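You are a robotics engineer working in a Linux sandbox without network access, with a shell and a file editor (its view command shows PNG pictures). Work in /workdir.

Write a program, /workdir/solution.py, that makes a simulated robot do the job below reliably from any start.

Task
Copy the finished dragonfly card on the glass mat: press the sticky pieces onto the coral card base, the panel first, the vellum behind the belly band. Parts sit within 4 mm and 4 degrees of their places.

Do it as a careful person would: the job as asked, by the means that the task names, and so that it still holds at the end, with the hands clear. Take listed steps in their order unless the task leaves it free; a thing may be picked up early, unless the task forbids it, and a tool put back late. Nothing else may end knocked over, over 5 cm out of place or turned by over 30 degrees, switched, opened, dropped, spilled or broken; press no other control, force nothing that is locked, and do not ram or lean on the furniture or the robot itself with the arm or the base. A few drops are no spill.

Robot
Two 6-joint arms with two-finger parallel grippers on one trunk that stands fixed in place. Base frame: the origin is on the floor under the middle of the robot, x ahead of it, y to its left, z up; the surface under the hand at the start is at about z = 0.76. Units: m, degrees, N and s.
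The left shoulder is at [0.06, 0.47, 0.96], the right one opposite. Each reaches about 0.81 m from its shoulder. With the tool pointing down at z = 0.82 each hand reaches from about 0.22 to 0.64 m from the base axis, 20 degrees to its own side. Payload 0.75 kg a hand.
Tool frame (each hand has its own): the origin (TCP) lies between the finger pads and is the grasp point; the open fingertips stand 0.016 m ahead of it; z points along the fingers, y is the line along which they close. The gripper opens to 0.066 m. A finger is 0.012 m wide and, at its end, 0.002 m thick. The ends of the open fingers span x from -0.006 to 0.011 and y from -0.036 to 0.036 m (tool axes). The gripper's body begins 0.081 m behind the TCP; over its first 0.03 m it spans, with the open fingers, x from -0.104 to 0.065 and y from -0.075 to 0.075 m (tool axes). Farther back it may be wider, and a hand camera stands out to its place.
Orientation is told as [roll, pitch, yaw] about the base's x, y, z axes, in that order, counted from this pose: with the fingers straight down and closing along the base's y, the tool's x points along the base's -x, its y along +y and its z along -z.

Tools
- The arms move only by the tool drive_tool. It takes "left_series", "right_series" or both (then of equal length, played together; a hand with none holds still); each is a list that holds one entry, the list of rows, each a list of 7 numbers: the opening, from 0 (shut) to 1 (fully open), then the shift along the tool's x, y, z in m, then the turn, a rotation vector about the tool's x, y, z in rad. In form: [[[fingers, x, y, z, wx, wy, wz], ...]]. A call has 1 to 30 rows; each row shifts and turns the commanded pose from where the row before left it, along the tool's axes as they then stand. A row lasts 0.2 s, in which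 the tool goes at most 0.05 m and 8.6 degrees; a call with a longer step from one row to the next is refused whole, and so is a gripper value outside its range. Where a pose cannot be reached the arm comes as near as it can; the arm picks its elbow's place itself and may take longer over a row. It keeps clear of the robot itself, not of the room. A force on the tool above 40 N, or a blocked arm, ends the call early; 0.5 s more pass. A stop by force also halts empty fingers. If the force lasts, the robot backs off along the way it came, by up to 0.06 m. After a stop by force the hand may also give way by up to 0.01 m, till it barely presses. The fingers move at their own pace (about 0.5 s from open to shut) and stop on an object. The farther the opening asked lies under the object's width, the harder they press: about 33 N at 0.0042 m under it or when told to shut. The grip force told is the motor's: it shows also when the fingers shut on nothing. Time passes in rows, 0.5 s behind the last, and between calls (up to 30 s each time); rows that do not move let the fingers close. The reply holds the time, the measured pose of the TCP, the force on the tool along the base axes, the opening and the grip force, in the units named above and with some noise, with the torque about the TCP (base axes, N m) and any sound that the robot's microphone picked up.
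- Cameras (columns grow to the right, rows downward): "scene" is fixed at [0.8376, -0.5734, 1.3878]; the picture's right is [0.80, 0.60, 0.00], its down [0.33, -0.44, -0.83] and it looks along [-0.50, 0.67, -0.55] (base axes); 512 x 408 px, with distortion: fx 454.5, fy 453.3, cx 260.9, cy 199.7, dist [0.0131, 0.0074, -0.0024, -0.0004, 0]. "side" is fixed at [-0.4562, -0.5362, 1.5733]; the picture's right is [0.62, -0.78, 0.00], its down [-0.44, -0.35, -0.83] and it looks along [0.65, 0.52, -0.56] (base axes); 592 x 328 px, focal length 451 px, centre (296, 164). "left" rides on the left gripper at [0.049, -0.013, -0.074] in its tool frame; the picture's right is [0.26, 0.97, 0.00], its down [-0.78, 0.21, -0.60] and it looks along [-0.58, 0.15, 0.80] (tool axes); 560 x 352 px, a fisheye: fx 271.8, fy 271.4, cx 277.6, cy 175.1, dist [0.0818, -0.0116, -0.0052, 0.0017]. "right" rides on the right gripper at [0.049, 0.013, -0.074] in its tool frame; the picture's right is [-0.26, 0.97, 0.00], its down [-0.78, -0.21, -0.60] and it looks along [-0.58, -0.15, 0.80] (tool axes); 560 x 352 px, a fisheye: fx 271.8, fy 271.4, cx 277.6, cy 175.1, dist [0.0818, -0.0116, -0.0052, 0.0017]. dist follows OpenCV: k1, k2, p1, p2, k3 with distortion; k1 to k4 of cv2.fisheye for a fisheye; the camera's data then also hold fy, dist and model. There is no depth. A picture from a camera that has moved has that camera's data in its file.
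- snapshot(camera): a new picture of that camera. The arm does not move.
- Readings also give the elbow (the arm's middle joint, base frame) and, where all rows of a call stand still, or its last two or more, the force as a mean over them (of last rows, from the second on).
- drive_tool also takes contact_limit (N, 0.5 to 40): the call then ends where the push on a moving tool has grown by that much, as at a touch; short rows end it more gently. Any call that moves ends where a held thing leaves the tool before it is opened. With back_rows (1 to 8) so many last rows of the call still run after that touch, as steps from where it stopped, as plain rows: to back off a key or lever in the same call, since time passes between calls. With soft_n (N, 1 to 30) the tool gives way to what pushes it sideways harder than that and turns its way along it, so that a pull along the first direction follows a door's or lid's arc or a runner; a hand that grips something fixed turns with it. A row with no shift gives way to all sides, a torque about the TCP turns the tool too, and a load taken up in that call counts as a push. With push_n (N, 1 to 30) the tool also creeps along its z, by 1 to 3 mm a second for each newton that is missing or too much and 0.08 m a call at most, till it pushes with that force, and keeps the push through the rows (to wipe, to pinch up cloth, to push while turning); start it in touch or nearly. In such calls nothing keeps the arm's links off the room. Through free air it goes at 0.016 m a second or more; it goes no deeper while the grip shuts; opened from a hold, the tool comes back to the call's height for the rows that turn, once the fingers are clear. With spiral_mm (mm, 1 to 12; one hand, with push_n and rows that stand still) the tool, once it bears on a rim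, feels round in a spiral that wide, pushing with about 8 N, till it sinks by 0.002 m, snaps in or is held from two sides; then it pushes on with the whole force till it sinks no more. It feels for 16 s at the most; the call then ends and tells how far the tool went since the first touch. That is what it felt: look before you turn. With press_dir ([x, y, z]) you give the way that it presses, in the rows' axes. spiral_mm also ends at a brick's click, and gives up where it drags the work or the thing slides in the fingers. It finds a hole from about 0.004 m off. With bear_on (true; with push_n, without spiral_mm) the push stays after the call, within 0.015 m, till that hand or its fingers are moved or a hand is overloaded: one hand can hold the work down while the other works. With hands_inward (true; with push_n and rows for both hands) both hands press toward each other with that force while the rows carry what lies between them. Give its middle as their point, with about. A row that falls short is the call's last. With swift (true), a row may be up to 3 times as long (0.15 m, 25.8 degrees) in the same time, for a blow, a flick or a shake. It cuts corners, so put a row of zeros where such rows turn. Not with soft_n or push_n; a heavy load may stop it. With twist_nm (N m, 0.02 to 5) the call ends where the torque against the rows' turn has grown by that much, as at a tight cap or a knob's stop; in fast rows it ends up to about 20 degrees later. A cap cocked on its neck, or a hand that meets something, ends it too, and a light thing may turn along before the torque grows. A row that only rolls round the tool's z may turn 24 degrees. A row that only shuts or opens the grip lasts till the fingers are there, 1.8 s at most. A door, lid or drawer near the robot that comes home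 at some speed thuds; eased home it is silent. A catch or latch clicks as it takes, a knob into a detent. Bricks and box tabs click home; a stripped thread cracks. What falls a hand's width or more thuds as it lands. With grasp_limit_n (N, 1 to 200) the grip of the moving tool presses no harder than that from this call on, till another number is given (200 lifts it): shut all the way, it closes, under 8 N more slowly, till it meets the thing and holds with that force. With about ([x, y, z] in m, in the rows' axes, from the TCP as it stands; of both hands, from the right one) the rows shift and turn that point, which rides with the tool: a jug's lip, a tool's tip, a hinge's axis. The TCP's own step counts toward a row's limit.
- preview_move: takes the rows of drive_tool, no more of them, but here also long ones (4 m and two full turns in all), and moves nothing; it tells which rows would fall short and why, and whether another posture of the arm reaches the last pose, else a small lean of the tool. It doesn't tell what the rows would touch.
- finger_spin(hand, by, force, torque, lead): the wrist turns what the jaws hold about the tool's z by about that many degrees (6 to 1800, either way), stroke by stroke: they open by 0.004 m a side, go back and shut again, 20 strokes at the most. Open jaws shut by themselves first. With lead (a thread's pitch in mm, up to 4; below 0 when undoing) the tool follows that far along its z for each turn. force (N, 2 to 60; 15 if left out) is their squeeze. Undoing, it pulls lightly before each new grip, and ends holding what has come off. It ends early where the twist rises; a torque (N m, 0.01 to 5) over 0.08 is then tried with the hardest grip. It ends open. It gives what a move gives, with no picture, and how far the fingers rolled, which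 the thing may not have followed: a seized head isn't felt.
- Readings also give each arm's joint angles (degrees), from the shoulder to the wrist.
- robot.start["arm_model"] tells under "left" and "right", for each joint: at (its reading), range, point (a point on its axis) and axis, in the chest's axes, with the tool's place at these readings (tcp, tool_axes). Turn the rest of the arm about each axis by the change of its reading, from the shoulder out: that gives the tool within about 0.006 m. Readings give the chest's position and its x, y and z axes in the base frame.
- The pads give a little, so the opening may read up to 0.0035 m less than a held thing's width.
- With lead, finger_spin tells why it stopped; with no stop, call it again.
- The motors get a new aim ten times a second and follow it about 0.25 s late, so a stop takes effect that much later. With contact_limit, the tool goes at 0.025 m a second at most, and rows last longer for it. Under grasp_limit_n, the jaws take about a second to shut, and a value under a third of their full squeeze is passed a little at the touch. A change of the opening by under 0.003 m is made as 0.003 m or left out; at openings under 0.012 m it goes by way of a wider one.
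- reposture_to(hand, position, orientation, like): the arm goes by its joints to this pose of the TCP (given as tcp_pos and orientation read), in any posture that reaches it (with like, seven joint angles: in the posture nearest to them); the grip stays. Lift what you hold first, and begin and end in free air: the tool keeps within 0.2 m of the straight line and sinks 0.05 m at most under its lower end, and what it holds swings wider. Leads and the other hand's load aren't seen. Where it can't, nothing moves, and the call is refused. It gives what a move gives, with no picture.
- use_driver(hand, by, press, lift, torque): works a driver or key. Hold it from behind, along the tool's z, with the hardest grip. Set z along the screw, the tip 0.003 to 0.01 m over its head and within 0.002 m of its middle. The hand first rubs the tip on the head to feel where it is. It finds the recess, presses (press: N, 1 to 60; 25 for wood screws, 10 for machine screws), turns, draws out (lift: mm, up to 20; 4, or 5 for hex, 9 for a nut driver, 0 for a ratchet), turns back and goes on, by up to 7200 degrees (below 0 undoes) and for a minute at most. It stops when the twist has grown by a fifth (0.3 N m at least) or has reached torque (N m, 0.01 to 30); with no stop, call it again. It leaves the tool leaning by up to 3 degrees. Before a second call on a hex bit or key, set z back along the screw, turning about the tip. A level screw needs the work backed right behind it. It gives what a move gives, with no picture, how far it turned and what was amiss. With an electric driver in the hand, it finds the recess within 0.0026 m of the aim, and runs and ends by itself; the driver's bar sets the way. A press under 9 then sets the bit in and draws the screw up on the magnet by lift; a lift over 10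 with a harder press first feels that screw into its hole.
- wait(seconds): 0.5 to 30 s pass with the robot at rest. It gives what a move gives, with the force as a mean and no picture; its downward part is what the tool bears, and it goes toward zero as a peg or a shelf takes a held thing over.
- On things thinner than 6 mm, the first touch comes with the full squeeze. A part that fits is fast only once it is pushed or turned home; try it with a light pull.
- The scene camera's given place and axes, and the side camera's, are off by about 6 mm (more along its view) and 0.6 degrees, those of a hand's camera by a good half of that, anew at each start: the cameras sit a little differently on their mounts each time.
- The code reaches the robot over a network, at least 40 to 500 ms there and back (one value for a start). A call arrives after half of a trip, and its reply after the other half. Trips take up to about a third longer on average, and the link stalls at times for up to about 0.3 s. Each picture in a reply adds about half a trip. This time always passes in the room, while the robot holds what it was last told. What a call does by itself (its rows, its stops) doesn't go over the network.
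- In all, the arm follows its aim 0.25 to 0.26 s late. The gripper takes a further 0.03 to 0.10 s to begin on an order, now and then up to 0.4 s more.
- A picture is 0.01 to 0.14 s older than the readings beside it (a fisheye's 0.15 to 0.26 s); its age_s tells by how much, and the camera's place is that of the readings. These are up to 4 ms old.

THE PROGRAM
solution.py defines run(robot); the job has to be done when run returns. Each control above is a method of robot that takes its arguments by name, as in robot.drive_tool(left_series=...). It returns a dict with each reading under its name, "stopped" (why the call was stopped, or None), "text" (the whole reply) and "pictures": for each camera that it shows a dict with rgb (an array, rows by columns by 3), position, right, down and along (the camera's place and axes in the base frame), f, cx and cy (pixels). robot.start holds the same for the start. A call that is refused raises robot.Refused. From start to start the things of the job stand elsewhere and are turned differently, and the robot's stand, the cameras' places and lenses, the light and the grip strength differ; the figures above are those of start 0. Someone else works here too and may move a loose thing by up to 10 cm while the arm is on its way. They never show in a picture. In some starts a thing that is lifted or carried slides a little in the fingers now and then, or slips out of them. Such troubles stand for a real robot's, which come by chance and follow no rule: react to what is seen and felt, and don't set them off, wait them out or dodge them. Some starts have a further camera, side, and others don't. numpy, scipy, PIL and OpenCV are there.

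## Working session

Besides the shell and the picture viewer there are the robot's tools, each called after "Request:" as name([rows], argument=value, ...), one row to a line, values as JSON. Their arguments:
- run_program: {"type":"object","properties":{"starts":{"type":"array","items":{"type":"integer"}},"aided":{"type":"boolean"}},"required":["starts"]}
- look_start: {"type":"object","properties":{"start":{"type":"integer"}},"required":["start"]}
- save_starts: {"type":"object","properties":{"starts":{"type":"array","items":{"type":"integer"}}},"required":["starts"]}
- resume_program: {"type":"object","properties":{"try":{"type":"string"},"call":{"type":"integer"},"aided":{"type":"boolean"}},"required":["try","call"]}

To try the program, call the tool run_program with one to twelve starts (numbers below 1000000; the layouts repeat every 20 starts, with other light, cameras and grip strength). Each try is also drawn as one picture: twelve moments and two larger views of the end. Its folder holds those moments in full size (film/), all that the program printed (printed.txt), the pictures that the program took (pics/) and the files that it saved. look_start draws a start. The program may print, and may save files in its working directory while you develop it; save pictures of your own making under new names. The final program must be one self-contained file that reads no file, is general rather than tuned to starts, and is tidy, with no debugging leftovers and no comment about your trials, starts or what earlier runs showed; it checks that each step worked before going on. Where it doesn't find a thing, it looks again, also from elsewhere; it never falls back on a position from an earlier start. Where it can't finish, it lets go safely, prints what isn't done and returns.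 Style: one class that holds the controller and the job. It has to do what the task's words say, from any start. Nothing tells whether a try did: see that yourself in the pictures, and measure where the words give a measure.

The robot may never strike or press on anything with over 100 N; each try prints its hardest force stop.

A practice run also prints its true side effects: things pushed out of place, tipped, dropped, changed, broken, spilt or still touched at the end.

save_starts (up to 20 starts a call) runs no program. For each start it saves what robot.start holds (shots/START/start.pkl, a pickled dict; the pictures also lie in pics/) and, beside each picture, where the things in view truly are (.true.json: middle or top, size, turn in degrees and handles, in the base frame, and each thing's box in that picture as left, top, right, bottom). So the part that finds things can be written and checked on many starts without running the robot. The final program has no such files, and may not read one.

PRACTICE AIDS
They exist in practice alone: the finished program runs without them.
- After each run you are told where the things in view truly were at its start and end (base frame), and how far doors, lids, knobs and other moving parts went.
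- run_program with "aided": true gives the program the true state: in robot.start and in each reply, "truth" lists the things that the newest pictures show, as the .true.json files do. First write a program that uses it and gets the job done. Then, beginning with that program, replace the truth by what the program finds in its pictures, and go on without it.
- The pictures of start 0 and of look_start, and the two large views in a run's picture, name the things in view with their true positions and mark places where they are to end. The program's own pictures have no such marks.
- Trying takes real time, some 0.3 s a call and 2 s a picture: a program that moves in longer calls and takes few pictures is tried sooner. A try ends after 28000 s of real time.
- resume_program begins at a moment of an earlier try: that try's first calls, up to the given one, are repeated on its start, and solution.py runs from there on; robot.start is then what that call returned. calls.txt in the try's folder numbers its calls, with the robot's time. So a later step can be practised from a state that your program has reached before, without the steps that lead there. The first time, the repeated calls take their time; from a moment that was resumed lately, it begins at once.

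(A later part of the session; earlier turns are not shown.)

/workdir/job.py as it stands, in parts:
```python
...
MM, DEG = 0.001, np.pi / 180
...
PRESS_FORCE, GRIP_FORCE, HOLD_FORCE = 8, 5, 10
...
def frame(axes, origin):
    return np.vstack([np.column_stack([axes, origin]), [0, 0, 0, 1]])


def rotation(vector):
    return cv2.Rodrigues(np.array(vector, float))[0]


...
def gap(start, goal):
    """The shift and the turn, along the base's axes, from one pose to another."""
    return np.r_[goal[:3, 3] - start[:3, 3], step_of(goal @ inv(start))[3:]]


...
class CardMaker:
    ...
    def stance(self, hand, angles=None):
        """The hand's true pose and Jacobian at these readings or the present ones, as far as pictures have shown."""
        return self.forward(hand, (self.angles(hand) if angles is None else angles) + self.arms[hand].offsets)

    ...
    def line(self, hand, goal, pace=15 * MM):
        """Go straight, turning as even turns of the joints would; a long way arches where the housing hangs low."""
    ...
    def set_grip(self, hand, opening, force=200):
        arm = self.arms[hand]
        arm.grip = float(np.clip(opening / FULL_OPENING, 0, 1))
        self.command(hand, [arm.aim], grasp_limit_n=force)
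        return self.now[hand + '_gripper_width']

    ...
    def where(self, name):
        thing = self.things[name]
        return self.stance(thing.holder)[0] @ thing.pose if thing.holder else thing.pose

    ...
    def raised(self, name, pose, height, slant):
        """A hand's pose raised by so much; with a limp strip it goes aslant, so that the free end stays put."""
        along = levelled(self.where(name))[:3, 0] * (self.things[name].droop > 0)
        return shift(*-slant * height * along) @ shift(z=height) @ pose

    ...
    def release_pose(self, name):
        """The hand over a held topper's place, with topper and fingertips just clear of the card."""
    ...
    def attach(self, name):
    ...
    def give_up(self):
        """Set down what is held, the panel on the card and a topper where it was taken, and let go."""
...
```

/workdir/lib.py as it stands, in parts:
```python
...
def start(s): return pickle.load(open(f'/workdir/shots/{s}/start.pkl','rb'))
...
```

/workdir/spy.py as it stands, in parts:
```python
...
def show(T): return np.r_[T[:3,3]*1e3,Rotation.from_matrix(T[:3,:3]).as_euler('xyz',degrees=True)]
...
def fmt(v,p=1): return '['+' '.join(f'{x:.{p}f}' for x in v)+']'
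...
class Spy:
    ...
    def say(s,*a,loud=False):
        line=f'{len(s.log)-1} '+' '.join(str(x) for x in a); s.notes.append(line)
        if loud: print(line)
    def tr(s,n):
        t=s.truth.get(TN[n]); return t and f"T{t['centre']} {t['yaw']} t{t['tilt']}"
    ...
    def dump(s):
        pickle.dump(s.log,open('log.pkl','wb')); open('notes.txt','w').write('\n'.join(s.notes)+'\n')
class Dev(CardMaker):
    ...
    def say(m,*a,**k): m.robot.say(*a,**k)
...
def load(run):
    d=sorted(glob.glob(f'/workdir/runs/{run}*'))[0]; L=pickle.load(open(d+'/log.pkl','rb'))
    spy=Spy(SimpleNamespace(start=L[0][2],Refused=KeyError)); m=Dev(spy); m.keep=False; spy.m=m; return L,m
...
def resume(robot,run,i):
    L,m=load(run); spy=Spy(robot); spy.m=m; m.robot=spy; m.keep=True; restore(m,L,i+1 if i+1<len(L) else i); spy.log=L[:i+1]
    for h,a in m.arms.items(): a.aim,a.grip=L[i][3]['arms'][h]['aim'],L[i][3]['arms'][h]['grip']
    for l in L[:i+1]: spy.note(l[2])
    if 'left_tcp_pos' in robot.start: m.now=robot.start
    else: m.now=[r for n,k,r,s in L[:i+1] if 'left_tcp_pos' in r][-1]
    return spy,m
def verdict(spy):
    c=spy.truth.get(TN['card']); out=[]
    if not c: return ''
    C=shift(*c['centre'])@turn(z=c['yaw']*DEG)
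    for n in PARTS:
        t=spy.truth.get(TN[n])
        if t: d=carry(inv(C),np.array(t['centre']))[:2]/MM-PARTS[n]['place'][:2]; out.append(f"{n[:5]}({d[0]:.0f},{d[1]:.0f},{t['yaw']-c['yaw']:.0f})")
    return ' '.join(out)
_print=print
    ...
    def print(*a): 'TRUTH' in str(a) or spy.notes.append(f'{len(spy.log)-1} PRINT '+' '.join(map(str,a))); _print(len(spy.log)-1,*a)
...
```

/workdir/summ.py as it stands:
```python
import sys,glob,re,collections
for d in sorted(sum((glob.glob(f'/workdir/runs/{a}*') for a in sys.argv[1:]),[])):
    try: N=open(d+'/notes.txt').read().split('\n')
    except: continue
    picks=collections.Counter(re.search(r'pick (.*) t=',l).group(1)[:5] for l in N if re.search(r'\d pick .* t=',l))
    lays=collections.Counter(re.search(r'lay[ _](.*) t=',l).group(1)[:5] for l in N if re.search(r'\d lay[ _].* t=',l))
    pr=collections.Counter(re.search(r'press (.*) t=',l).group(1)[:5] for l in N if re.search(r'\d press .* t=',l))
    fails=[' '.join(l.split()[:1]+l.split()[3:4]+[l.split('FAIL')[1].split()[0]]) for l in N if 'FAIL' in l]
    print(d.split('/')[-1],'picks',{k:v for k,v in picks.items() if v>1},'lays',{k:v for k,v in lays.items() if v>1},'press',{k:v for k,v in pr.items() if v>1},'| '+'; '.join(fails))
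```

Request:
run_program(starts=[12,15,16], aided=true)

```text
start 12: the program ran to its end; ended at 883 s after 455 calls; force stops 0; side effects: none; picture: runs/053_start12/film.png
truly, at the start (base frame, m): embossed coral panel middle [0.36, 0.224, 0.799], turned -90.0 degrees; vellum strip middle [0.293, -0.24, 0.782], turned -82.0 degrees; pearled belly band middle [0.347, -0.232, 0.783], turned -82.0 degrees; sentiment label middle [0.41, -0.279, 0.783], turned -82.0 degrees; die-cut butterfly middle [0.332, -0.334, 0.784], turned -82.0 degrees; small dragonfly middle [0.458, -0.27, 0.784], turned -82.0 degrees; large dragonfly middle [0.415, -0.171, 0.784], turned -82.0 degrees; coral card base middle [0.385, 0.0, 0.777], turned -90.0 degrees; card platform middle [0.385, 0.0, 0.769], turned -90.0 degrees; panel board middle [0.36, 0.224, 0.779], turned -90.0 degrees; topper board middle [0.367, -0.23, 0.771], turned -82.0 degrees; orange card flap middle [0.636, -0.068, 0.768], turned to -0.0 degrees (shut 0.0, open 178.0); pink dye pad lid middle [0.594, -0.201, 0.778], turned -65.0 degrees; pink dye ink pad middle [0.594, -0.201, 0.773], turned -65.0 degrees; dragonfly greeting card front middle [0.695, 0.057, 0.771], turned to -0.0 degrees (shut 0.0, open 178.0); dragonfly greeting card middle [0.695, 0.057, 0.769], turned -83.0 degrees
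truly, at the end (base frame, m): embossed coral panel middle [0.384, -0.003, 0.779], turned -91.0 degrees; vellum strip middle [0.34, -0.002, 0.78], turned -90.0 degrees; pearled belly band middle [0.341, 0.0, 0.781], turned -90.0 degrees; sentiment label middle [0.434, -0.036, 0.781], turned -89.0 degrees; die-cut butterfly middle [0.443, 0.028, 0.782], turned -90.0 degrees; small dragonfly middle [0.396, -0.035, 0.782], turned -90.0 degrees; large dragonfly middle [0.359, 0.028, 0.783], turned -90.0 degrees; panel board middle [0.36, 0.224, 0.779], turned -90.0 degrees; topper board middle [0.367, -0.227, 0.771], turned -82.0 degrees; pink dye pad lid middle [0.594, -0.201, 0.778], turned -65.0 degrees; coral card base middle [0.385, -0.002, 0.777], turned -90.0 degrees; yellow blending tool middle [0.56, -0.355, 0.796], turned -90.0 degrees; pink dye ink pad middle [0.594, -0.201, 0.773], turned -65.0 degrees; card platform middle [0.385, -0.002, 0.769], turned -90.0 degrees; coral dye pad lid middle [0.612, -0.238, 0.778], turned -65.0 degrees; pink blending tool middle [0.63, -0.355, 0.796], turned -90.0 degrees
truly, parts that move: orange card flap turns from 0 (shut) to 178 (open) degrees: -0 at the start, -0 to -0 on the way, -0 at the end; dragonfly greeting card front turns from 0 (shut) to 178 (open) degrees: -0 at the start, -0 to -0 on the way, -0 at the end; leaf folder flap turns from 0 (shut) to 178 (open) degrees: -0 at the start, -0 to -0 on the way, -0 at the end; peach card blank front turns from 0 (shut) to 178 (open) degrees: 2.4 at the start, 2.4 to 2.4 on the way, 2.4 at the end; flower folder flap turns from 0 (shut) to 178 (open) degrees: -0 at the start, -0 to -0 on the way, -0 at the end
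453 The card is finished.
456 calls 882.9 s panel(1,-1,-1) vellu(-0,-1,0) band(-2,0,0) large(-2,2,0) label(-0,0,1) small(1,-1,0) butte(1,1,0)

start 15: the program ran to its end; ended at 1059 s after 459 calls; force stops 0; side effects: none; picture: runs/053_start15/film.png
truly, at the start (base frame, m): embossed coral panel middle [0.368, 0.329, 0.799], turned -93.0 degrees; vellum strip middle [0.282, -0.134, 0.782], turned -90.0 degrees; pearled belly band middle [0.337, -0.134, 0.783], turned -90.0 degrees; sentiment label middle [0.392, -0.189, 0.783], turned -90.0 degrees; die-cut butterfly middle [0.307, -0.232, 0.784], turned -90.0 degrees; small dragonfly middle [0.441, -0.186, 0.784], turned -90.0 degrees; large dragonfly middle [0.413, -0.082, 0.784], turned -90.0 degrees; coral card base middle [0.385, 0.1, 0.777], turned -90.0 degrees; topper board middle [0.357, -0.134, 0.771], turned -90.0 degrees; card platform middle [0.385, 0.1, 0.769], turned -90.0 degrees; panel board middle [0.368, 0.329, 0.779], turned -93.0 degrees; pink dye pad lid middle [0.588, -0.115, 0.778], turned -65.0 degrees; yellow blending tool middle [0.56, -0.255, 0.796], turned -90.0 degrees; pink dye ink pad middle [0.588, -0.115, 0.773], turned -65.0 degrees; coral dye pad lid middle [0.605, -0.152, 0.778], turned -65.0 degrees; coral dye ink pad middle [0.605, -0.152, 0.773], turned -65.0 degrees
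truly, at the end (base frame, m): embossed coral panel middle [0.384, 0.097, 0.779], turned -89.0 degrees; vellum strip middle [0.341, 0.099, 0.78], turned -90.0 degrees; pearled belly band middle [0.341, 0.097, 0.781], turned -89.0 degrees; sentiment label middle [0.432, 0.065, 0.781], turned -91.0 degrees; die-cut butterfly middle [0.443, 0.13, 0.782], turned -90.0 degrees; small dragonfly middle [0.396, 0.066, 0.782], turned -90.0 degrees; large dragonfly middle [0.355, 0.125, 0.783], turned -90.0 degrees; panel board middle [0.368, 0.329, 0.779], turned -93.0 degrees; topper board middle [0.357, -0.132, 0.771], turned -91.0 degrees; coral card base middle [0.384, 0.098, 0.777], turned -90.0 degrees; pink dye pad lid middle [0.588, -0.115, 0.778], turned -65.0 degrees; card platform middle [0.385, 0.098, 0.769], turned -90.0 degrees; pink dye ink pad middle [0.588, -0.115, 0.773], turned -65.0 degrees; yellow blending tool middle [0.56, -0.255, 0.796], turned -90.0 degrees; coral dye pad lid middle [0.605, -0.152, 0.778], turned -65.0 degrees; coral dye ink pad middle [0.605, -0.152, 0.773], turned -65.0 degrees
truly, parts that move: leaf folder flap turns from 0 (shut) to 178 (open) degrees: -0 at the start, -0 to -0 on the way, -0 at the end; flower folder flap turns from 0 (shut) to 178 (open) degrees: -0 at the start, -0 to -0 on the way, -0 at the end; orange card flap turns from 0 (shut) to 178 (open) degrees: -0 at the start, -0 to -0 on the way, -0 at the end; peach card blank front turns from 0 (shut) to 178 (open) degrees: 2.4 at the start, 2.4 to 2.4 on the way, 2.4 at the end; dragonfly greeting card front turns from 0 (shut) to 178 (open) degrees: -0 at the start, -0 to -0 on the way, -0 at the end
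457 The card is finished.
460 calls 1058.6 s panel(1,0,1) vellu(-1,1,0) band(1,1,1) large(2,-1,0) label(-1,-1,-1) small(0,0,0) butte(-1,2,0)

start 16: the program ran to its end; ended at 1019 s after 475 calls; force stops 0; side effects: none; picture: runs/053_start16/film.png
truly, at the start (base frame, m): embossed coral panel middle [0.366, 0.215, 0.799], turned -95.0 degrees; vellum strip middle [0.284, -0.253, 0.782], turned -90.0 degrees; pearled belly band middle [0.339, -0.253, 0.783], turned -90.0 degrees; sentiment label middle [0.394, -0.308, 0.783], turned -90.0 degrees; die-cut butterfly middle [0.309, -0.351, 0.784], turned -90.0 degrees; small dragonfly middle [0.443, -0.305, 0.784], turned -90.0 degrees; large dragonfly middle [0.414, -0.201, 0.784], turned -90.0 degrees; yellow blending tool middle [0.56, -0.355, 0.796], turned -90.0 degrees; wooden stamp middle [0.535, -0.455, 0.772], turned -82.0 degrees; topper board middle [0.359, -0.253, 0.771], turned -90.0 degrees; coral card base middle [0.385, 0.0, 0.777], turned -90.0 degrees; wooden stamp middle [0.6, -0.44, 0.772], turned -96.0 degrees; pink blending tool middle [0.63, -0.355, 0.796], turned -90.0 degrees; card platform middle [0.385, 0.0, 0.769], turned -90.0 degrees; coral dye pad lid middle [0.617, -0.242, 0.778], turned -65.0 degrees; coral dye ink pad middle [0.617, -0.242, 0.773], turned -65.0 degrees
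truly, at the end (base frame, m): embossed coral panel middle [0.385, -0.004, 0.779], turned -91.0 degrees; vellum strip middle [0.34, 0.0, 0.78], turned -90.0 degrees; pearled belly band middle [0.341, -0.001, 0.781], turned -90.0 degrees; sentiment label middle [0.434, -0.035, 0.781], turned -90.0 degrees; die-cut butterfly middle [0.444, 0.029, 0.782], turned -90.0 degrees; small dragonfly middle [0.397, -0.034, 0.782], turned -89.0 degrees; large dragonfly middle [0.356, 0.026, 0.783], turned -89.0 degrees; panel board middle [0.366, 0.215, 0.779], turned -95.0 degrees; topper board middle [0.36, -0.253, 0.771], turned -90.0 degrees; pink dye pad lid middle [0.6, -0.205, 0.778], turned -65.0 degrees; coral card base middle [0.385, -0.002, 0.777], turned -90.0 degrees; yellow blending tool middle [0.56, -0.355, 0.796], turned -90.0 degrees; pink dye ink pad middle [0.6, -0.205, 0.773], turned -65.0 degrees; card platform middle [0.385, -0.001, 0.769], turned -90.0 degrees; coral dye pad lid middle [0.617, -0.242, 0.778], turned -65.0 degrees; coral dye ink pad middle [0.617, -0.242, 0.773], turned -65.0 degrees
truly, parts that move: orange card flap turns from 0 (shut) to 178 (open) degrees: -0 at the start, -0 to -0 on the way, -0 at the end; peach card blank front turns from 0 (shut) to 178 (open) degrees: 2.4 at the start, 2.4 to 2.4 on the way, 2.4 at the end; leaf folder flap turns from 0 (shut) to 178 (open) degrees: -0 at the start, -0 to -0 on the way, -0 at the end; dragonfly greeting card front turns from 0 (shut) to 178 (open) degrees: -0 at the start, -0 to -0 on the way, -0 at the end
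473 The card is finished.
476 calls 1018.9 s panel(2,0,-1) vellu(-2,-1,0) band(-1,0,0) large(0,-1,1) label(-1,0,0) small(0,0,1) butte(-0,2,0)
```

```bash
cd /workdir; python summ.py 053 052_start1[3479]; for d in runs/053*; do echo $d; grep -A14 'lay vellum' $d/notes.txt | grep -E 'fit r vellum|in_place' | head -4| cut -c1-150; grep 'in_place panel' $d/notes.txt; done; python - <<'E'
import cv2,numpy as np,glob
fs=[sorted(glob.glob(f'runs/053_start{s}/o*_vellu*.jpg'))[k] for s,k in ((12,2),(15,2),(16,2),(16,3))]
print(fs)
ims=[cv2.imread(f) for f in fs]
cv2.imwrite('v/a.png',cv2.resize(np.vstack([np.hstack(ims[:2]),np.hstack(ims[2:])]),None,fx=.8,fy=.8,interpolation=cv2.INTER_AREA))
E
```

```text
052_start13 picks {} lays {'panel': 2} press {} | 142 vellum 0.00; 142 vellum 0.45
052_start14 picks {} lays {} press {} | 142 vellum 0.50
052_start17 picks {} lays {'band': 2, 'butte': 2} press {} | 125 vellum 0.00; 125 vellum 0.00; 196 band 0.25
052_start19 picks {} lays {'label': 2} press {} | 117 vellum 0.00; 117 vellum 0.00
053_start12 picks {} lays {} press {} | 
053_start15 picks {} lays {'large': 2} press {} | 
053_start16 picks {} lays {'label': 2} press {} | 104 vellum 0.00; 439 butterfly 0.38; 439 butterfly 0.42
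runs/053_start12
127   fit r vellum ok 0.81 [325.1 53.0 865.6 -0.1 -0.1 -90.1] d [-0.3 -0.0 -0.5 0.1 0.1 -0.1] T[0.332, 0.037, 0.838] -90.0 t37
139   fit r vellum ok 1.00 [332.9 1.8 780.5 -0.2 -0.2 -89.9] d [-0.6 -0.5 0.0 -0.2 -0.2 0.1] T[0.34, -0.001, 0.781] -90.0 t1
139  in_place vellum True [-0.2 -1.3 0.0 -0.2 -0.2 0.2]
51  in_place panel True [-0.1 -1.5 4.2 -0.2 3.8 -0.2]
68  in_place panel True [0.3 -1.0 0.5 0.1 -0.1 -0.9]
106  in_place panel True [0.3 -1.1 0.6 0.1 -0.1 -0.8]
runs/053_start15
128   fit r vellum ok 0.76 [348.1 146.5 863.7 -0.2 -0.3 -90.6] d [-0.3 -0.1 -0.6 0.1 0.4 -0.0] T[0.342, 0.131, 0.83] -90.0 t47
140   fit r vellum ok 1.00 [347.0 98.4 780.3 -0.3 -0.0 -90.7] d [0.2 -0.1 -0.1 -0.3 -0.0 0.2] T[0.341, 0.1, 0.781] -90.0 t2
140  in_place vellum True [-1.0 0.1 -0.1 -0.3 -0.0 0.0]
49  in_place panel True [-0.3 -0.9 5.7 -0.1 5.2 1.3]
65  in_place panel True [0.1 -0.3 0.4 0.0 -0.1 0.9]
106  in_place panel True [0.1 -0.3 0.5 -0.1 -0.0 0.9]
runs/053_start16
124   fit r vellum ok 0.79 [332.4 50.7 864.1 -0.2 -0.4 -90.2] d [-0.9 -0.3 0.1 0.1 -0.0 0.1] T[0.342, 0.038, 0.839] -90.0 t33
138   fit r vellum ok 0.98 [331.7 0.7 780.2 -0.4 -0.3 -89.9] d [-0.1 -0.8 -0.1 -0.4 -0.3 -0.0] T[0.34, 0.001, 0.781] -90.0 t1
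138  in_place vellum True [-1.8 -1.3 -0.1 -0.5 -0.3 0.4]
46  in_place panel True [0.9 -0.8 4.9 -0.1 4.7 -0.2]
65  in_place panel True [2.2 -0.0 0.5 0.1 -0.0 -0.8]
100  in_place panel True [2.2 -0.0 0.8 0.2 -0.0 -0.9]
['runs/053_start12/o127_vellu.jpg', 'runs/053_start15/o128_vellu.jpg', 'runs/053_start16/o107_vellu.jpg', 'runs/053_start16/o124_vellu.jpg']
```

View /workdir/v/a.png

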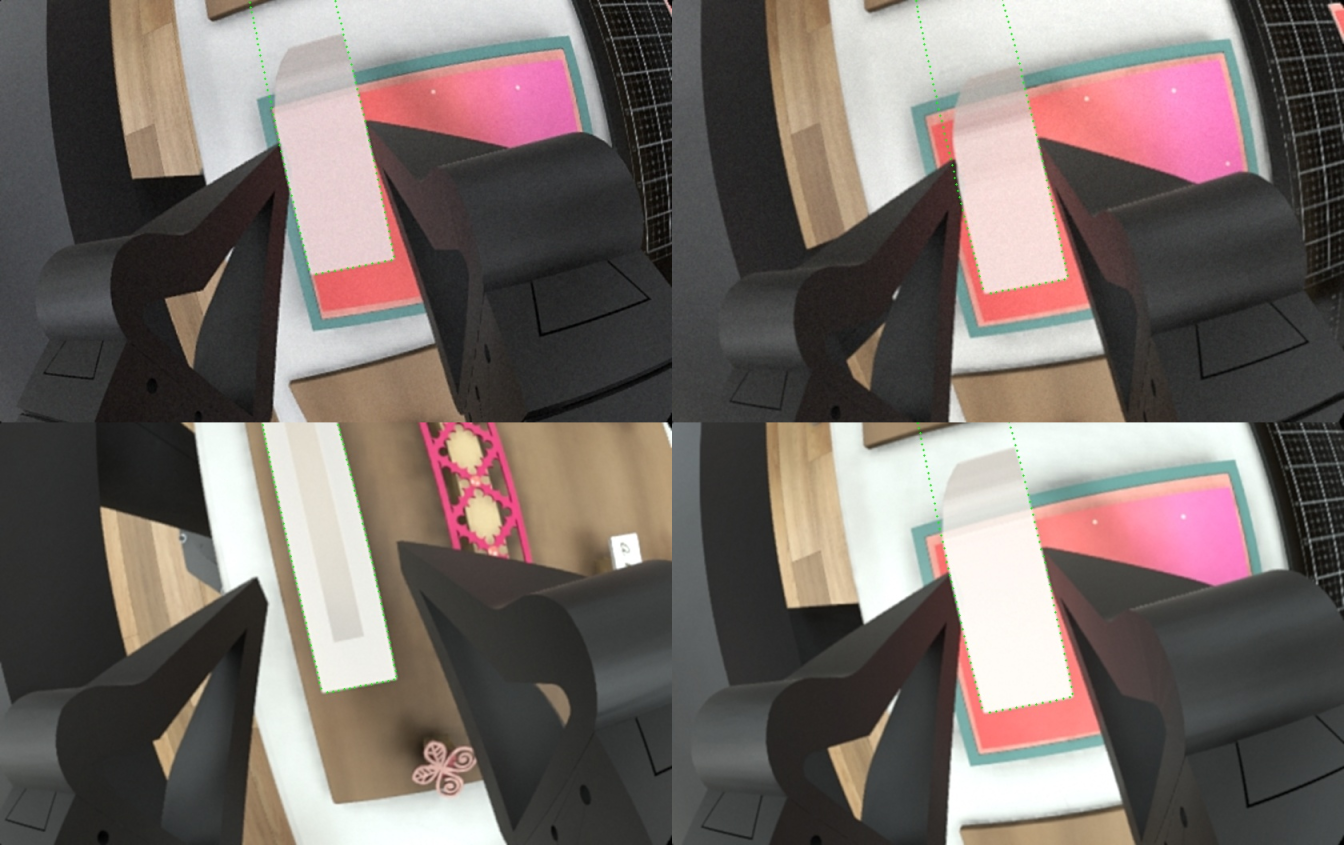

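```bash
cd /workdir && cat > t52.py <<'E'
import pickle,glob,sys
for d in sorted(sum((glob.glob(f'runs/{a}*') for a in sys.argv[1:]),[])):
    try: L=pickle.load(open(d+'/log.pkl','rb'))
    except Exception as e: continue
    t0={}; out=[]; tot=0
    for i,(n,kw,r,st) in enumerate(L):
        if not st or 'time_s' not in r or 'right_grasp_force' not in r: continue
        for name,t in st['things'].items():
            h=t['holder']
            if not h: t0.pop(name,None); continue
            t0.setdefault(name,r['time_s'])
            if st['arms'][h]['grip']==0 and (r[h+'_grasp_force']<3 or (r.get('stopped') and 'left the tool' in r['stopped'])):
                out.append(f"{i} {name[:5]} +{r['time_s']-t0[name]:.1f}s f{r[h+'_grasp_force']} w{r[h+'_gripper_width']} {'DROP' if r.get('stopped') else ''}")
    print(d[5:],out[:8])
E
python t52.py 04[5-9] 05
```

```text
045_start18 []
047_start18 ['128 vellu +0.0s f0.0 w0.0097 DROP']
048_start0 []
048_start1 ['26 vellu +17.2s f2.6 w0.0269 ', '28 vellu +20.5s f2.7 w0.0269 ', '29 vellu +22.1s f2.9 w0.0269 ', '30 vellu +25.9s f0.1 w0.0146 DROP']
048_start10 []
048_start18 []
048_start4 ['24 vellu +2.5s f2.6 w0.0269 ']
048_start8 []
049_start18 []
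049_start38 []
050_start0 []
050_start1 []
050_start18 ['221 band +7.8s f15.5 w0.0 DROP']
050_start8 []
051_start11 []
051_start2 []
051_start3 ['323 label +5.4s f19.4 w0.0 DROP']
051_start5 []
051_start6 []
051_start9 []
052_start12 []
052_start13 []
052_start14 []
052_start15 ['166 vellu +2.8s f0.0 w0.0067 DROP', '184 vellu +2.5s f0.1 w0.0116 DROP', '267 vellu +7.6s f0.0 w0.0 DROP', '280 vellu +5.6s f0.0 w0.0116 DROP', '297 vellu +2.8s f0.1 w0.0073 DROP', '316 vellu +5.0s f0.1 w0.0 DROP', '331 vellu +6.0s f0.1 w0.0073 DROP']
052_start16 ['120 vellu +9.4s f0.1 w0.0269 ', '231 vellu +4.3s f0.1 w0.0009 DROP', '247 vellu +6.3s f0.0 w0.0 DROP', '266 vellu +11.9s f0.0 w0.0073 DROP', '303 vellu +2.6s f0.1 w0.0117 DROP', '338 vellu +13.5s f0.0 w0.0 DROP']
052_start17 []
052_start19 []
053_start12 []
053_start15 []
053_start16 []
```

```bash
cd /workdir && cp job.py job_v5.py && grep -H 'attach ' runs/053_start1[26]/notes.txt | cut -d/ -f2- | tr '\n' ';'; cat > drop.py <<'E'


class Drop(Dev):
    def press(m,name): pass
    def hover(m,name,height,slant,pace):
        if PLAN.get(name) and pace>8*MM:
            f=PLAN[name].pop(0)
            goal=m.raised(name,m.release_pose(name),height,slant); start=m.stance('right')[0]
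            g=gap(start,goal)*f
            m.line('right',frame(rotation(g[3:])@start[:3,:3],start[:3,3]+g[:3]),pace)
            m.say('INJECT',name,f,fmt(show(m.where(name))))
            m.set_grip('right',m.things[name].width+5*MM,HOLD_FORCE); m.set_grip('right',0,HOLD_FORCE)
            m.say('FELL',name,f,m.robot.tr(name),loud=True)
            raise InterruptedError('injected')
        return super().hover(name,height,slant,pace)
def run(robot):
    global print
    spy,m=resume(robot,RUN,CALL); m.__class__=Drop
    def print(*a): spy.notes.append(f'{len(spy.log)-1} PRINT '+' '.join(map(str,a))); 'injected' in str(a) or 'FELL' in str(a) and spy.notes.pop() and 0 or _print(len(spy.log)-1,*[str(x)[:90] for x in a])
    try:
        for name in PLAN:
            try: m.attach(name)
            except RuntimeError as e:
                print('FAILED',name,e)
                with suppress(InterruptedError): m.give_up()
    finally: spy.dump(); _print(len(spy.log),'calls',verdict(spy))
E
cat > mk.sh <<'E'
#!/bin/bash
# mk.sh addon 'extra python'
cat job.py spy.py $1 > solution.py; echo "$2" >> solution.py; python -c "import solution"
E
chmod +x mk.sh
```

```text
053_start12/notes.txt:8 attach panel t=12;053_start12/notes.txt:108 attach vellum t=218;053_start12/notes.txt:203 attach band t=411;053_start12/notes.txt:271 attach large dragonfly t=537;053_start12/notes.txt:315 attach label t=618;053_start12/notes.txt:361 attach small dragonfly t=701;053_start12/notes.txt:407 attach butterfly t=785;053_start16/notes.txt:8 attach panel t=14;053_start16/notes.txt:102 attach vellum t=224;053_start16/notes.txt:196 attach band t=436;053_start16/notes.txt:259 attach large dragonfly t=568;053_start16/notes.txt:311 attach label t=676;053_start16/notes.txt:376 attach small dragonfly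 t=805;053_start16/notes.txt:419 attach butterfly t=891;
```

```bash
cd /workdir && ./mk.sh drop.py "RUN,CALL='053_start16',196
PLAN={'band':[0.25,0.5],'large dragonfly':[0.2,0.5],'label':[0.2,0.6],'small dragonfly':[0.15,0.55],'butterfly':[0.1,0.5]}"
```

```text
(no output)
```

Request:
resume_program(try="053_start16", call=196, aided=true)

```text
start 16: the program crashed; ended at 1089 s after 322 calls; force stops 0; side effects: none; picture: runs/054_start16/film.png
truly, at the start (base frame, m): embossed coral panel middle [0.366, 0.215, 0.799], turned -95.0 degrees; vellum strip middle [0.284, -0.253, 0.782], turned -90.0 degrees; pearled belly band middle [0.339, -0.253, 0.783], turned -90.0 degrees; sentiment label middle [0.394, -0.308, 0.783], turned -90.0 degrees; die-cut butterfly middle [0.309, -0.351, 0.784], turned -90.0 degrees; small dragonfly middle [0.443, -0.305, 0.784], turned -90.0 degrees; large dragonfly middle [0.414, -0.201, 0.784], turned -90.0 degrees; yellow blending tool middle [0.56, -0.355, 0.796], turned -90.0 degrees; wooden stamp middle [0.535, -0.455, 0.772], turned -82.0 degrees; topper board middle [0.359, -0.253, 0.771], turned -90.0 degrees; coral card base middle [0.385, 0.0, 0.777], turned -90.0 degrees; wooden stamp middle [0.6, -0.44, 0.772], turned -96.0 degrees; pink blending tool middle [0.63, -0.355, 0.796], turned -90.0 degrees; card platform middle [0.385, 0.0, 0.769], turned -90.0 degrees; coral dye pad lid middle [0.617, -0.242, 0.778], turned -65.0 degrees; coral dye ink pad middle [0.617, -0.242, 0.773], turned -65.0 degrees
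truly, at the end (base frame, m): embossed coral panel middle [0.385, -0.003, 0.779], turned -91.0 degrees; vellum strip middle [0.34, 0.001, 0.78], turned -90.0 degrees; pearled belly band middle [0.341, -0.052, 0.782], turned -89.0 degrees; sentiment label middle [0.392, -0.308, 0.783], turned -90.0 degrees; die-cut butterfly middle [0.307, -0.351, 0.784], turned -90.0 degrees; small dragonfly middle [0.441, -0.305, 0.784], turned -90.0 degrees; large dragonfly middle [0.359, 0.028, 0.782], turned -91.0 degrees; coral card base middle [0.385, -0.001, 0.777], turned -90.0 degrees; card platform middle [0.385, -0.001, 0.769], turned -90.0 degrees; panel board middle [0.366, 0.215, 0.779], turned -95.0 degrees; orange card flap middle [0.644, -0.073, 0.768], turned to -0.0 degrees (shut 0.0, open 178.0); dragonfly greeting card front middle [0.704, 0.052, 0.771], turned to -0.0 degrees (shut 0.0, open 178.0); dragonfly greeting card middle [0.704, 0.052, 0.769], turned -84.0 degrees; glass craft mat middle [0.703, 0.001, 0.763], turned -89.0 degrees; topper board middle [0.358, -0.253, 0.771], turned -90.0 degrees; leaf folder flap middle [0.661, 0.242, 0.769], turned to -0.0 degrees (shut 0.0, open 178.0)
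truly, parts that move: orange card flap turns from 0 (shut) to 178 (open) degrees: -0 at the start, -0 to -0 on the way, -0 at the end; peach card blank front turns from 0 (shut) to 178 (open) degrees: 2.4 at the start, 2.4 to 2.4 on the way, 2.4 at the end; leaf folder flap turns from 0 (shut) to 178 (open) degrees: -0 at the start, -0 to -0 on the way, -0 at the end; dragonfly greeting card front turns from 0 (shut) to 178 (open) degrees: -0 at the start, -0 to -0 on the way, -0 at the end
opt/tools/robot_link.py", line 74, in <module>
  File "solution.py", line 1180, in run
    try: m.attach(name)
         ~~~~~~~~^^^^^^
  File "solution.py", line 1123, in f
    def f(m,*a,**k): m.say(n,*[x for x in a if isinstance(x,str)],'t=%.0f'%m.now['time_s']); return getattr(CardMaker,n)(m,*a,**k)
                                                                                                    ~~~~~~~~~~~~~~~~~~~~^^^^^^^^^^
  File "solution.py", line 1012, in attach
    if self.attach_panel(within) if name == 'panel' else self.attach_topper(name, within):
                                                         ~~~~~~~~~~~~~~~~~~^^^^^^^^^^^^^^
  File "solution.py", line 973, in attach_topper
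    self.find_topper(name)
    ~~~~~~~~~~~~~~~~^^^^^^
  File "solution.py", line 1123, in f
    def f(m,*a,**k): m.say(n,*[x for x in a if isinstance(x,str)],'t=%.0f'%m.now['time_s']); return getattr(CardMaker,n)(m,*a,**k)
                                                                                                    ~~~~~~~~~~~~~~~~~~~~^^^^^^^^^^
  File "solution.py", line 756, in find_topper
    for view, spot in self.lookouts('right', last[1, 3]):
                      ~~~~~~~~~~~~~^^^^^^^^^^^^^^^^^^^^^
  File "solution.py", line 694, in lookouts
    self.cross(hand, level(spot[0], spot[1] + side * 0.03, LOOKOUT) @ leaning(hand))
    ~~~~~~~~~~^^^^^^^^^^^^^^^^^^^^^^^^^^^^^^^^^^^^^^^^^^^^^^^^^^^^^^^^^^^^^^^^^^^^^^
  File "solution.py", line 335, in cross
    self.line(hand, shift(z=max(0, CROSSING - goal[2, 3])) @ goal, pace)
    ~~~~~~~~~^^^^^^^^^^^^^^^^^^^^^^^^^^^^^^^^^^^^^^^^^^^^^^^^^^^^^^^^^^^
  File "solution.py", line 328, in line
    self.follow(hand, path)
    ~~~~~~~~~~~^^^^^^^^^^^^
  File "solution.py", line 282, in follow
    self.command(hand, [self.forward(hand, aim)[0] for aim in aims + rest])
    ~~~~~~~~~~~~^^^^^^^^^^^^^^^^^^^^^^^^^^^^^^^^^^^^^^^^^^^^^^^^^^^^^^^^^^^
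  File "solution.py", line 252, in command
    self.now = self.robot.drive_tool(**{hand + '_series': series}, **options)
               ~~~~~~~~~~~~~~~~~~~~~^^^^^^^^^^^^^^^^^^^^^^^^^^^^^^^^^^^^^^^^^
  File "solution.py", line 1087, in call
    r=getattr(s.r,n)(**kw)
           ~~~~~~~~~~~~^^
Refused: the controller broke the call off; the robot may have moved
```

```bash
cd /workdir; cut -c1-175 runs/054_start16/notes.txt | awk 'NR<=125'; tail -3 runs/054_start16/calls.txt
```

```text
196 attach band t=436
196 find_topper band t=436
198   fit r band ok 1.00 [331.0 -252.4 783.4 -0.0 -0.0 -90.7] d [2.2 -0.5 0.8 -0.0 -0.0 -0.6] T[0.339, -0.252, 0.783] -90.0 t0
198  in_place band False [251.3 -0.1 2.4 -0.1 -0.0 -0.3]
198 pick band t=440
199   grip r 42.5 -> 0.0428 0.1
201   fit r band ok 1.00 [330.8 -252.4 783.6 0.0 -0.1 -90.6] d [0.0 -0.2 0.1 0.0 -0.0 0.1] T[0.339, -0.252, 0.783] -90.0 t0
209   alight 8 [-0.4 -0.1 0.0 0.3 0.5 -0.6]
210   grip r 0.0 -> 0.0265 5.0
211   grip r 0.0 -> 0.0262 9.1
212 lay band t=470
213 INJECT band 0.25 [328.6 -191.0 805.7 -0.3 -0.4 -91.1]
214   grip r 31.5 -> 0.0313 0.1
215   grip r 0.0 -> 0.0 17.1
215 FELL band 0.25 T[0.336, -0.191, 0.78] -90.0 t11
215 PRINT Working on the band: injected.
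215 RECOVER
216   grip r 8.0 -> 0.008 0.1
217 find_topper band t=481
219   grip r 66.0 -> 0.066 0.0
220   fit r band FAIL 0.15 [328.5 -185.9 779.1 -0.1 -9.6 -90.8] d [-4.5 -1.2 0.4 -0.1 -9.6 0.2] T[0.336, -0.191, 0.78] -90.0 t11
220   fit r band ok 1.00 [328.2 -192.1 779.7 -0.5 -9.8 -90.8] d [-3.9 0.1 1.0 -0.4 -9.8 0.2] T[0.336, -0.191, 0.78] -90.0 t11
220  in_place band False [190.4 -3.7 -1.3 -0.5 -9.8 -0.4]
220 pick band t=484
221   grip r 42.5 -> 0.0428 0.2
223   fit r band ok 1.00 [328.2 -191.9 780.0 -0.0 -10.4 -90.6] d [-0.1 -0.1 0.3 0.5 -0.6 0.2] T[0.336, -0.191, 0.78] -90.0 t11
230   alight 7 [0.5 0.2 0.4 0.0 -0.1 0.5]
231   grip r 0.0 -> 0.0264 6.7
232   grip r 0.0 -> 0.0262 9.5
233 lay band t=512
234 INJECT band 0.5 [329.9 -96.7 806.0 0.2 -5.1 -89.7]
235   grip r 31.5 -> 0.0313 0.0
236   grip r 0.0 -> 0.0 9.6
236 FELL band 0.5 T[0.338, -0.096, 0.777] -90.0 t7
236 PRINT Working on the band: injected.
236 RECOVER
237   grip r 8.0 -> 0.008 0.0
238 find_topper band t=524
240   grip r 66.0 -> 0.0656 0.0
241   fit r band ok 1.00 [330.0 -95.8 776.3 0.7 6.1 -89.9] d [-0.8 -1.1 -2.4 0.7 6.1 0.1] T[0.338, -0.096, 0.777] -90.0 t7
241  in_place band False [94.1 -2.7 -4.7 0.6 6.1 0.3]
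241 pick band t=527
242   grip r 36.5 -> 0.0366 0.1
244   fit r band ok 0.94 [330.0 -96.3 776.5 1.1 6.5 -89.8] d [0.4 -0.0 0.2 0.4 0.4 0.1] T[0.338, -0.096, 0.777] -90.0 t7
251   alight 7 [1.6 0.8 1.0 0.4 -0.1 -0.4]
252   grip r 0.0 -> 0.0264 7.0
253   grip r 0.0 -> 0.0262 9.0
254 lay band t=554
255 STOPPED stopped in row 7 (right hand): the held thing left the tool; the commanded pose is now the measured one
255 PRINT Working on the band: stopped in row 7 (right hand): the held thing left the tool; the commanded pose is now the measured one.
255 RECOVER
256   grip r 8.0 -> 0.008 0.1
257 find_topper band t=561
259   grip r 66.0 -> 0.0656 0.0
260   fit r card ok 0.89 [377.0 -1.7 777.8 0.1 -0.0 -90.2] d [-0.2 -0.3 -0.0 0.0 -0.0 -0.0] T[0.385, -0.001, 0.777] -90.0 t0
260   fit r band FAIL 0.12 [332.2 -22.9 780.7 -0.0 0.7 -89.5] d [-0.0 0.0 2.0 -0.0 0.7 0.2] T[0.341, -0.053, 0.781] -89.0 t0
260   fit r band ok 0.66 [306.6 0.5 784.9 -4.3 -9.8 -86.8] d [-2.6 1.0 6.2 -4.1 -9.9 2.6] T[0.341, -0.053, 0.781] -89.0 t0
260  in_place band False [-2.6 -26.5 3.9 -4.1 -9.9 3.0]
260 pick band t=565
261   grip r 36.5 -> 0.0366 0.1
263   fit r band FAIL 0.28 [306.4 -0.1 784.2 -4.7 -9.1 -86.9] d [0.5 -0.1 -0.8 -0.4 0.8 -0.1] T[0.341, -0.053, 0.781] -89.0 t0
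263 PRINT Working on the band: the band was not where it had been.
263 RECOVER
264   grip r 44.6 -> 0.0445 0.1
265 find_topper band t=573
267   grip r 66.0 -> 0.0656 0.1
268   fit r card ok 0.84 [376.9 -2.3 777.8 0.1 -0.0 -90.2] d [-0.0 -0.1 -0.0 0.0 -0.0 -0.1] T[0.385, -0.001, 0.777] -90.0 t0
268   fit r band FAIL 0.62 [305.7 -0.5 785.9 -3.8 -10.3 -88.7] d [1.2 -1.0 0.7 0.3 -0.3 -1.9] T[0.341, -0.053, 0.781] -89.0 t0
268   fit r band ok 0.66 [305.8 3.3 785.3 -5.0 -15.8 -87.5] d [-2.7 -0.6 0.7 -0.7 -5.9 -1.1] T[0.341, -0.053, 0.781] -89.0 t0
268  in_place band False [-5.8 -27.4 4.4 -4.6 -15.9 2.1]
268 pick band t=576
269   grip r 36.5 -> 0.0366 0.2
271   fit r band FAIL 0.54 [305.9 3.2 785.4 -4.8 -16.0 -87.4] d [0.1 0.0 0.1 0.1 -0.2 0.0] T[0.341, -0.053, 0.781] -89.0 t0
271 PRINT Working on the band: the band was not where it had been.
271 RECOVER
272   grip r 44.6 -> 0.0445 0.1
273 find_topper band t=586
275   grip r 66.0 -> 0.0656 0.1
276   fit r card ok 0.97 [376.9 -2.7 777.8 0.1 -0.0 -90.2] d [-0.0 -0.3 0.0 0.0 -0.0 -0.0] T[0.385, -0.001, 0.777] -90.0 t0
276   fit r band FAIL 0.62 [305.5 3.5 785.4 -5.0 -16.3 -87.7] d [-0.2 -0.3 0.1 -0.1 -0.5 -0.2] T[0.341, -0.053, 0.781] -89.0 t0
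276   fit r band ok 0.65 [305.7 4.4 785.6 -5.1 -17.9 -87.3] d [-0.9 -0.2 0.5 -0.1 -2.2 -0.1] T[0.341, -0.053, 0.781] -89.0 t0
276  in_place band False [-6.9 -27.4 4.7 -4.7 -18.0 2.1]
276 pick band t=589
277   grip r 36.5 -> 0.0366 0.0
279   fit r band FAIL 0.54 [305.7 4.3 785.4 -5.3 -17.3 -87.3] d [0.0 0.0 -0.2 -0.1 0.6 0.0] T[0.341, -0.053, 0.781] -89.0 t0
279 PRINT Working on the band: the band was not where it had been.
279 RECOVER
280   grip r 44.6 -> 0.0445 0.0
281 find_topper band t=597
283   grip r 66.0 -> 0.0656 0.1
284   fit r card ok 0.95 [377.1 -2.8 777.8 0.1 -0.0 -90.3] d [-0.0 0.0 0.0 -0.0 -0.0 -0.1] T[0.385, -0.001, 0.777] -90.0 t0
284   fit r band FAIL 0.65 [305.8 4.4 785.7 -5.2 -18.0 -87.3] d [0.0 0.1 0.1 -0.0 -0.1 0.0] T[0.341, -0.053, 0.781] -89.0 t0
284   fit r band FAIL 0.64 [305.9 5.0 786.1 -5.4 -19.1 -87.0] d [-0.4 0.1 0.6 -0.2 -1.3 0.2] T[0.341, -0.053, 0.781] -89.0 t0
284 survey right board t=600
286   fit r board ok 0.98 [349.9 -251.3 766.1 -0.0 0.0 -90.7] d [2.5 -0.1 0.1 -0.0 0.0 -0.7] T[0.358, -0.252, 0.771] -90.0 t0
288   fit r band FAIL 0.00 [329.6 -251.1 782.6 -0.0 0.0 -90.5] d [0.0 -0.3 -0.0 -0.0 -0.0 0.2] T[0.341, -0.053, 0.781] -89.0 t0
288   fit r band FAIL 0.00 [327.1 -265.0 782.6 -0.0 -0.0 -94.2] d [-0.0 -1.3 0.0 0.0 -0.0 -0.5] T[0.341, -0.053, 0.781] -89.0 t0
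290   fit r band ok 0.70 [305.7 -0.4 782.4 -2.7 -5.6 -88.3] d [-0.7 -0.3 1.7 -2.6 -5.7 1.5] T[0.341, -0.053, 0.781] -89.0 t0
292   fit r card ok 0.91 [377.2 -3.8 777.8 0.1 -0.0 -90.4] d [0.3 -0.2 -0.0 0.0 -0.0 -0.1] T[0.385, -0.001, 0.777] -90.0 t0
292   fit r band ok 0.70 [306.1 4.5 788.7 -1.3 -11.1 -89.2] d [-4.0 0.7 6.3 1.4 -5.5 -1.0] T[0.341, -0.053, 0.781] -89.0 t0
292  in_place band False [-7.6 -27.1 7.9 -1.2 -11.1 1.3]
292 pick band t=618
293   grip r 36.5 -> 0.0366 0.1
295   fit r band FAIL 0.50 [306.1 4.4 788.5 -1.8 -10.8 -89.1] d [0.1 0.0 -0.2 -0.5 0.3 0.1] T[0.341, -0.053, 0.781] -89.0 t0
295 PRINT Working on the band: the band was not where it had been.
295 RECOVER
296   grip r 44.6 -> 0.0445 0.0
297 find_topper band t=627
299   grip r 66.0 -> 0.0656 0.0
300   fit r card ok 0.94 [377.1 -3.6 777.8 0.1 -0.0 -90.7] d [-0.3 0.0 0.0 0.0 -0.0 -0.0] T[0.385, -0.001, 0.777] -90.0 t0
300   fit r band ok 0.71 [306.4 4.8 789.3 -1.4 -11.6 -89.0] d [-0.1 0.3 0.6 -0.1 -0.5 0.3] T[0.341, -0.053, 0.781] -89.0 t0
300  in_place band False [-7.6 -26.8 8.5 -1.3 -11.5 1.5]
300 pick band t=630
301   grip r 36.5 -> 0.0366 0.1
303   fit r band FAIL 0.50 [306.4 4.6 789.1 -1.6 -11.4 -89.0] d [0.1 -0.0 -0.2 -0.2 0.2 0.0] T[0.341, -0.053, 0.781] -89.0 t0
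303 PRINT Working on the band: the band was not where it had been.
303 RECOVER
304   grip r 44.6 -> 0.0445 0.0
305 find_topper band t=638
307   grip r 66.0 -> 0.0656 0.1
308   fit r card ok 0.95 [377.1 -3.5 777.8 0.1 -0.0 -90.7] d [-0.2 -0.0 0.0 0.0 -0.0 -0.0] T[0.385, -0.001, 0.777] -90.0 t0
308   fit r band ok 0.70 [306.4 5.2 789.5 -1.5 -11.8 -89.0] d [-0.3 0.0 0.2 -0.0 -0.3 0.0] T[0.341, -0.053, 0.781] -89.0 t0
308  in_place band False [-7.8 -26.7 8.6 -1.4 -11.8 1.6]
308 pick band t=641
309   grip r 36.5 -> 0.0366 0.2
515 1078.7 s snapshot
516 1083.3 s drive_tool
517 1083.7 s snapshot
```

```bash
cd /workdir && ls -l --time-style=full-iso runs/054_start16/ runs/054_start16/pics 2>/dev/null | awk '{print $7,$9}' | cut -c1-8,19- | sort | awk 'NR%6==0' | head -40; cut -c1-175 runs/054_start16/notes.txt | tail -n +126 | grep -v 'fit r card ok' | head -70; uptime
```

```text
00:00:00 238_right.json
00:00:00 264_right.json
00:00:00 290_right.json
00:00:00 315_right.json
00:00:00 327_right.json
00:00:00 337_right.json
00:00:00 344_right.json
00:00:00 357_right.json
00:00:00 369_right.json
00:00:00 396_right.json
00:00:00 417_right.json
00:00:00 450_right.json
00:00:00 473_right.json
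00:00:00 513_right.json
00:00:00 534_right.json
00:00:00 547_right.json
00:00:00 554_right.json
00:00:00 560_right.json
00:00:00 566_right.json
00:00:00 572_right.json
00:00:00 calls.txt
08:16:11 o220_band_FAIL.jpg
08:17:25 o260_card.jpg
08:17:54 o276_band.jpg
08:18:17 o286_board.jpg
08:18:45 o300_band.jpg
08:19:11 o316_band.jpg
08:20:22 o348_large.jpg
08:22:40 o396_large.jpg
08:24:05 o433_large.jpg
08:25:27 o474_card.jpg
08:39:47 o487_board.jpg
08:58:50 o495_card.jpg
09:13:47 o501_card.jpg
09:28:57 o507_card.jpg
09:44:48 o513_large.jpg
10:02:27 notes.txt
311   fit r band FAIL 0.50 [306.4 5.0 789.2 -1.8 -11.6 -88.9] d [0.2 -0.0 -0.3 -0.3 0.2 0.0] T[0.341, -0.053, 0.781] -89.0 t0
311 PRINT Working on the band: the band was not where it had been.
311 RECOVER
312   grip r 44.6 -> 0.0445 0.1
313 find_topper band t=650
315   grip r 66.0 -> 0.0656 0.2
316   fit r band ok 0.72 [306.3 5.3 789.6 -1.5 -12.0 -89.1] d [-0.0 -0.1 0.2 -0.0 -0.2 -0.1] T[0.341, -0.053, 0.781] -89.0 t0
316  in_place band False [-7.9 -26.8 8.8 -1.4 -12.0 1.5]
316 pick band t=653
317   grip r 36.5 -> 0.0366 0.2
319   fit r band FAIL 0.50 [306.3 5.2 789.3 -1.8 -11.7 -89.1] d [0.0 0.0 -0.3 -0.3 0.4 0.0] T[0.341, -0.053, 0.781] -89.0 t0
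319 PRINT Working on the band: the band was not where it had been.
319 PRINT FAILED band the band could not be brought to its place
319 give_up t=657
319 RECOVER
320   grip r 44.6 -> 0.0445 0.1
321 attach large dragonfly t=661
321 find_topper large dragonfly t=661
323   grip r 66.0 -> 0.0656 0.0
324   fit r large dragonfly ok 1.00 [405.5 -201.4 786.9 -0.0 0.0 -91.1] d [2.0 -1.2 1.1 -0.0 0.0 -0.1] T[0.414, -0.201, 0.784] -90.0 t0
324  in_place large dragonfly False [226.4 59.3 2.2 -0.1 0.1 -0.3]
324 pick large dragonfly t=667
325   grip r 62.5 -> 0.0626 0.0
327   fit r large dragonfly ok 0.99 [404.9 -201.7 787.1 0.0 0.0 -90.7] d [0.3 -0.6 0.2 0.0 -0.0 0.4] T[0.414, -0.201, 0.784] -90.0 t0
334   alight 7 [1.9 0.4 1.0 0.3 0.1 -0.5]
335   grip r 0.0 -> 0.0462 6.2
336   grip r 0.0 -> 0.0462 9.3
337 lay large dragonfly t=698
338 INJECT large dragonfly 0.2 [395.5 -156.9 810.0 0.1 -0.0 -91.2]
339   grip r 51.5 -> 0.0512 0.1
340   grip r 0.0 -> 0.0007 0.1
340 FELL large dragonfly 0.2 T[0.404, -0.156, 0.77] -91.0 t6
340 PRINT Working on the large dragonfly: injected.
340 RECOVER
341   grip r 8.7 -> 0.0094 0.1
342 find_topper large dragonfly t=710
344   grip r 66.0 -> 0.066 0.0
345   fit r large dragonfly ok 0.86 [395.2 -156.5 773.6 2.8 -0.5 -91.1] d [-0.1 -0.9 -8.4 2.8 -0.5 0.1] T[0.404, -0.156, 0.77] -91.0 t6
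345  in_place large dragonfly False [181.6 47.7 -11.1 2.7 -0.5 -0.5]
345 pick large dragonfly t=714
346   grip r 56.5 -> 0.057 0.1
348   fit r large dragonfly ok 0.85 [394.9 -157.1 773.3 4.3 -0.6 -90.9] d [0.6 -0.3 -0.3 1.5 -0.0 0.2] T[0.404, -0.156, 0.77] -91.0 t6
354   alight 6 [1.2 1.2 1.2 0.1 0.0 0.3]
355   grip r 0.0 -> 0.0279 4.5
355 PRINT Working on the large dragonfly: the fingers missed the large dragonfly.
355 RECOVER
356   grip r 35.9 -> 0.0359 0.0
357 find_topper large dragonfly t=746
360   grip r 66.0 -> 0.0658 0.1
361   fit r large dragonfly FAIL 0.13 [395.3 -157.3 773.3 4.3 -0.8 -91.5] d [0.2 0.4 -0.0 0.1 -0.2 -0.6] T[0.401, -0.154, 0.77] -90.0 t6
361   fit r large dragonfly ok 0.80 [390.9 -155.2 773.0 4.9 -1.2 -90.1] d [-0.3 -0.1 0.1 0.6 -0.6 0.9] T[0.401, -0.154, 0.77] -90.0 t6
361  in_place large dragonfly False [180.1 43.1 -11.6 4.8 -1.2 0.5]
361 pick large dragonfly t=751
362   grip r 56.5 -> 0.0568 0.1
364   fit r large dragonfly ok 0.83 [390.9 -155.3 773.2 5.2 -1.2 -90.0] d [0.1 0.0 0.1 0.3 0.0 0.1] T[0.401, -0.154, 0.77] -90.0 t6
369   alight 5 [1.1 0.7 1.0 -0.0 -0.0 0.3]
370   grip r 0.0 -> 0.0417 3.0
370 PRINT Working on the large dragonfly: the fingers missed the large dragonfly.
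370 RECOVER
371   grip r 49.7 -> 0.0496 0.0
372 find_topper large dragonfly t=781
375   grip r 66.0 -> 0.0656 0.1
376   fit r large dragonfly ok 0.83 [390.7 -156.0 773.2 5.3 -1.2 -89.4] d [0.7 -0.2 0.0 0.1 0.1 0.6] T[0.401, -0.155, 0.77] -89.0 t6
376  in_place large dragonfly False [181.0 42.9 -11.5 5.2 -1.1 1.2]
376 pick large dragonfly t=787
377   grip r 56.5 -> 0.0568 0.2
379   fit r large dragonfly ok 0.87 [391.0 -155.8 773.3 5.5 -1.0 -89.4] d [-0.2 0.2 0.1 0.2 0.3 -0.1] T[0.401, -0.155, 0.77] -89.0 t6
387   alight 8 [0.9 1.6 0.8 0.1 -0.3 0.9]
388   grip r 0.0 -> 0.0457 6.5
389   grip r 0.0 -> 0.0377 5.2
 10:04:33 up 12:50,  0 users,  load average: 0.00, 0.00, 0.00
```

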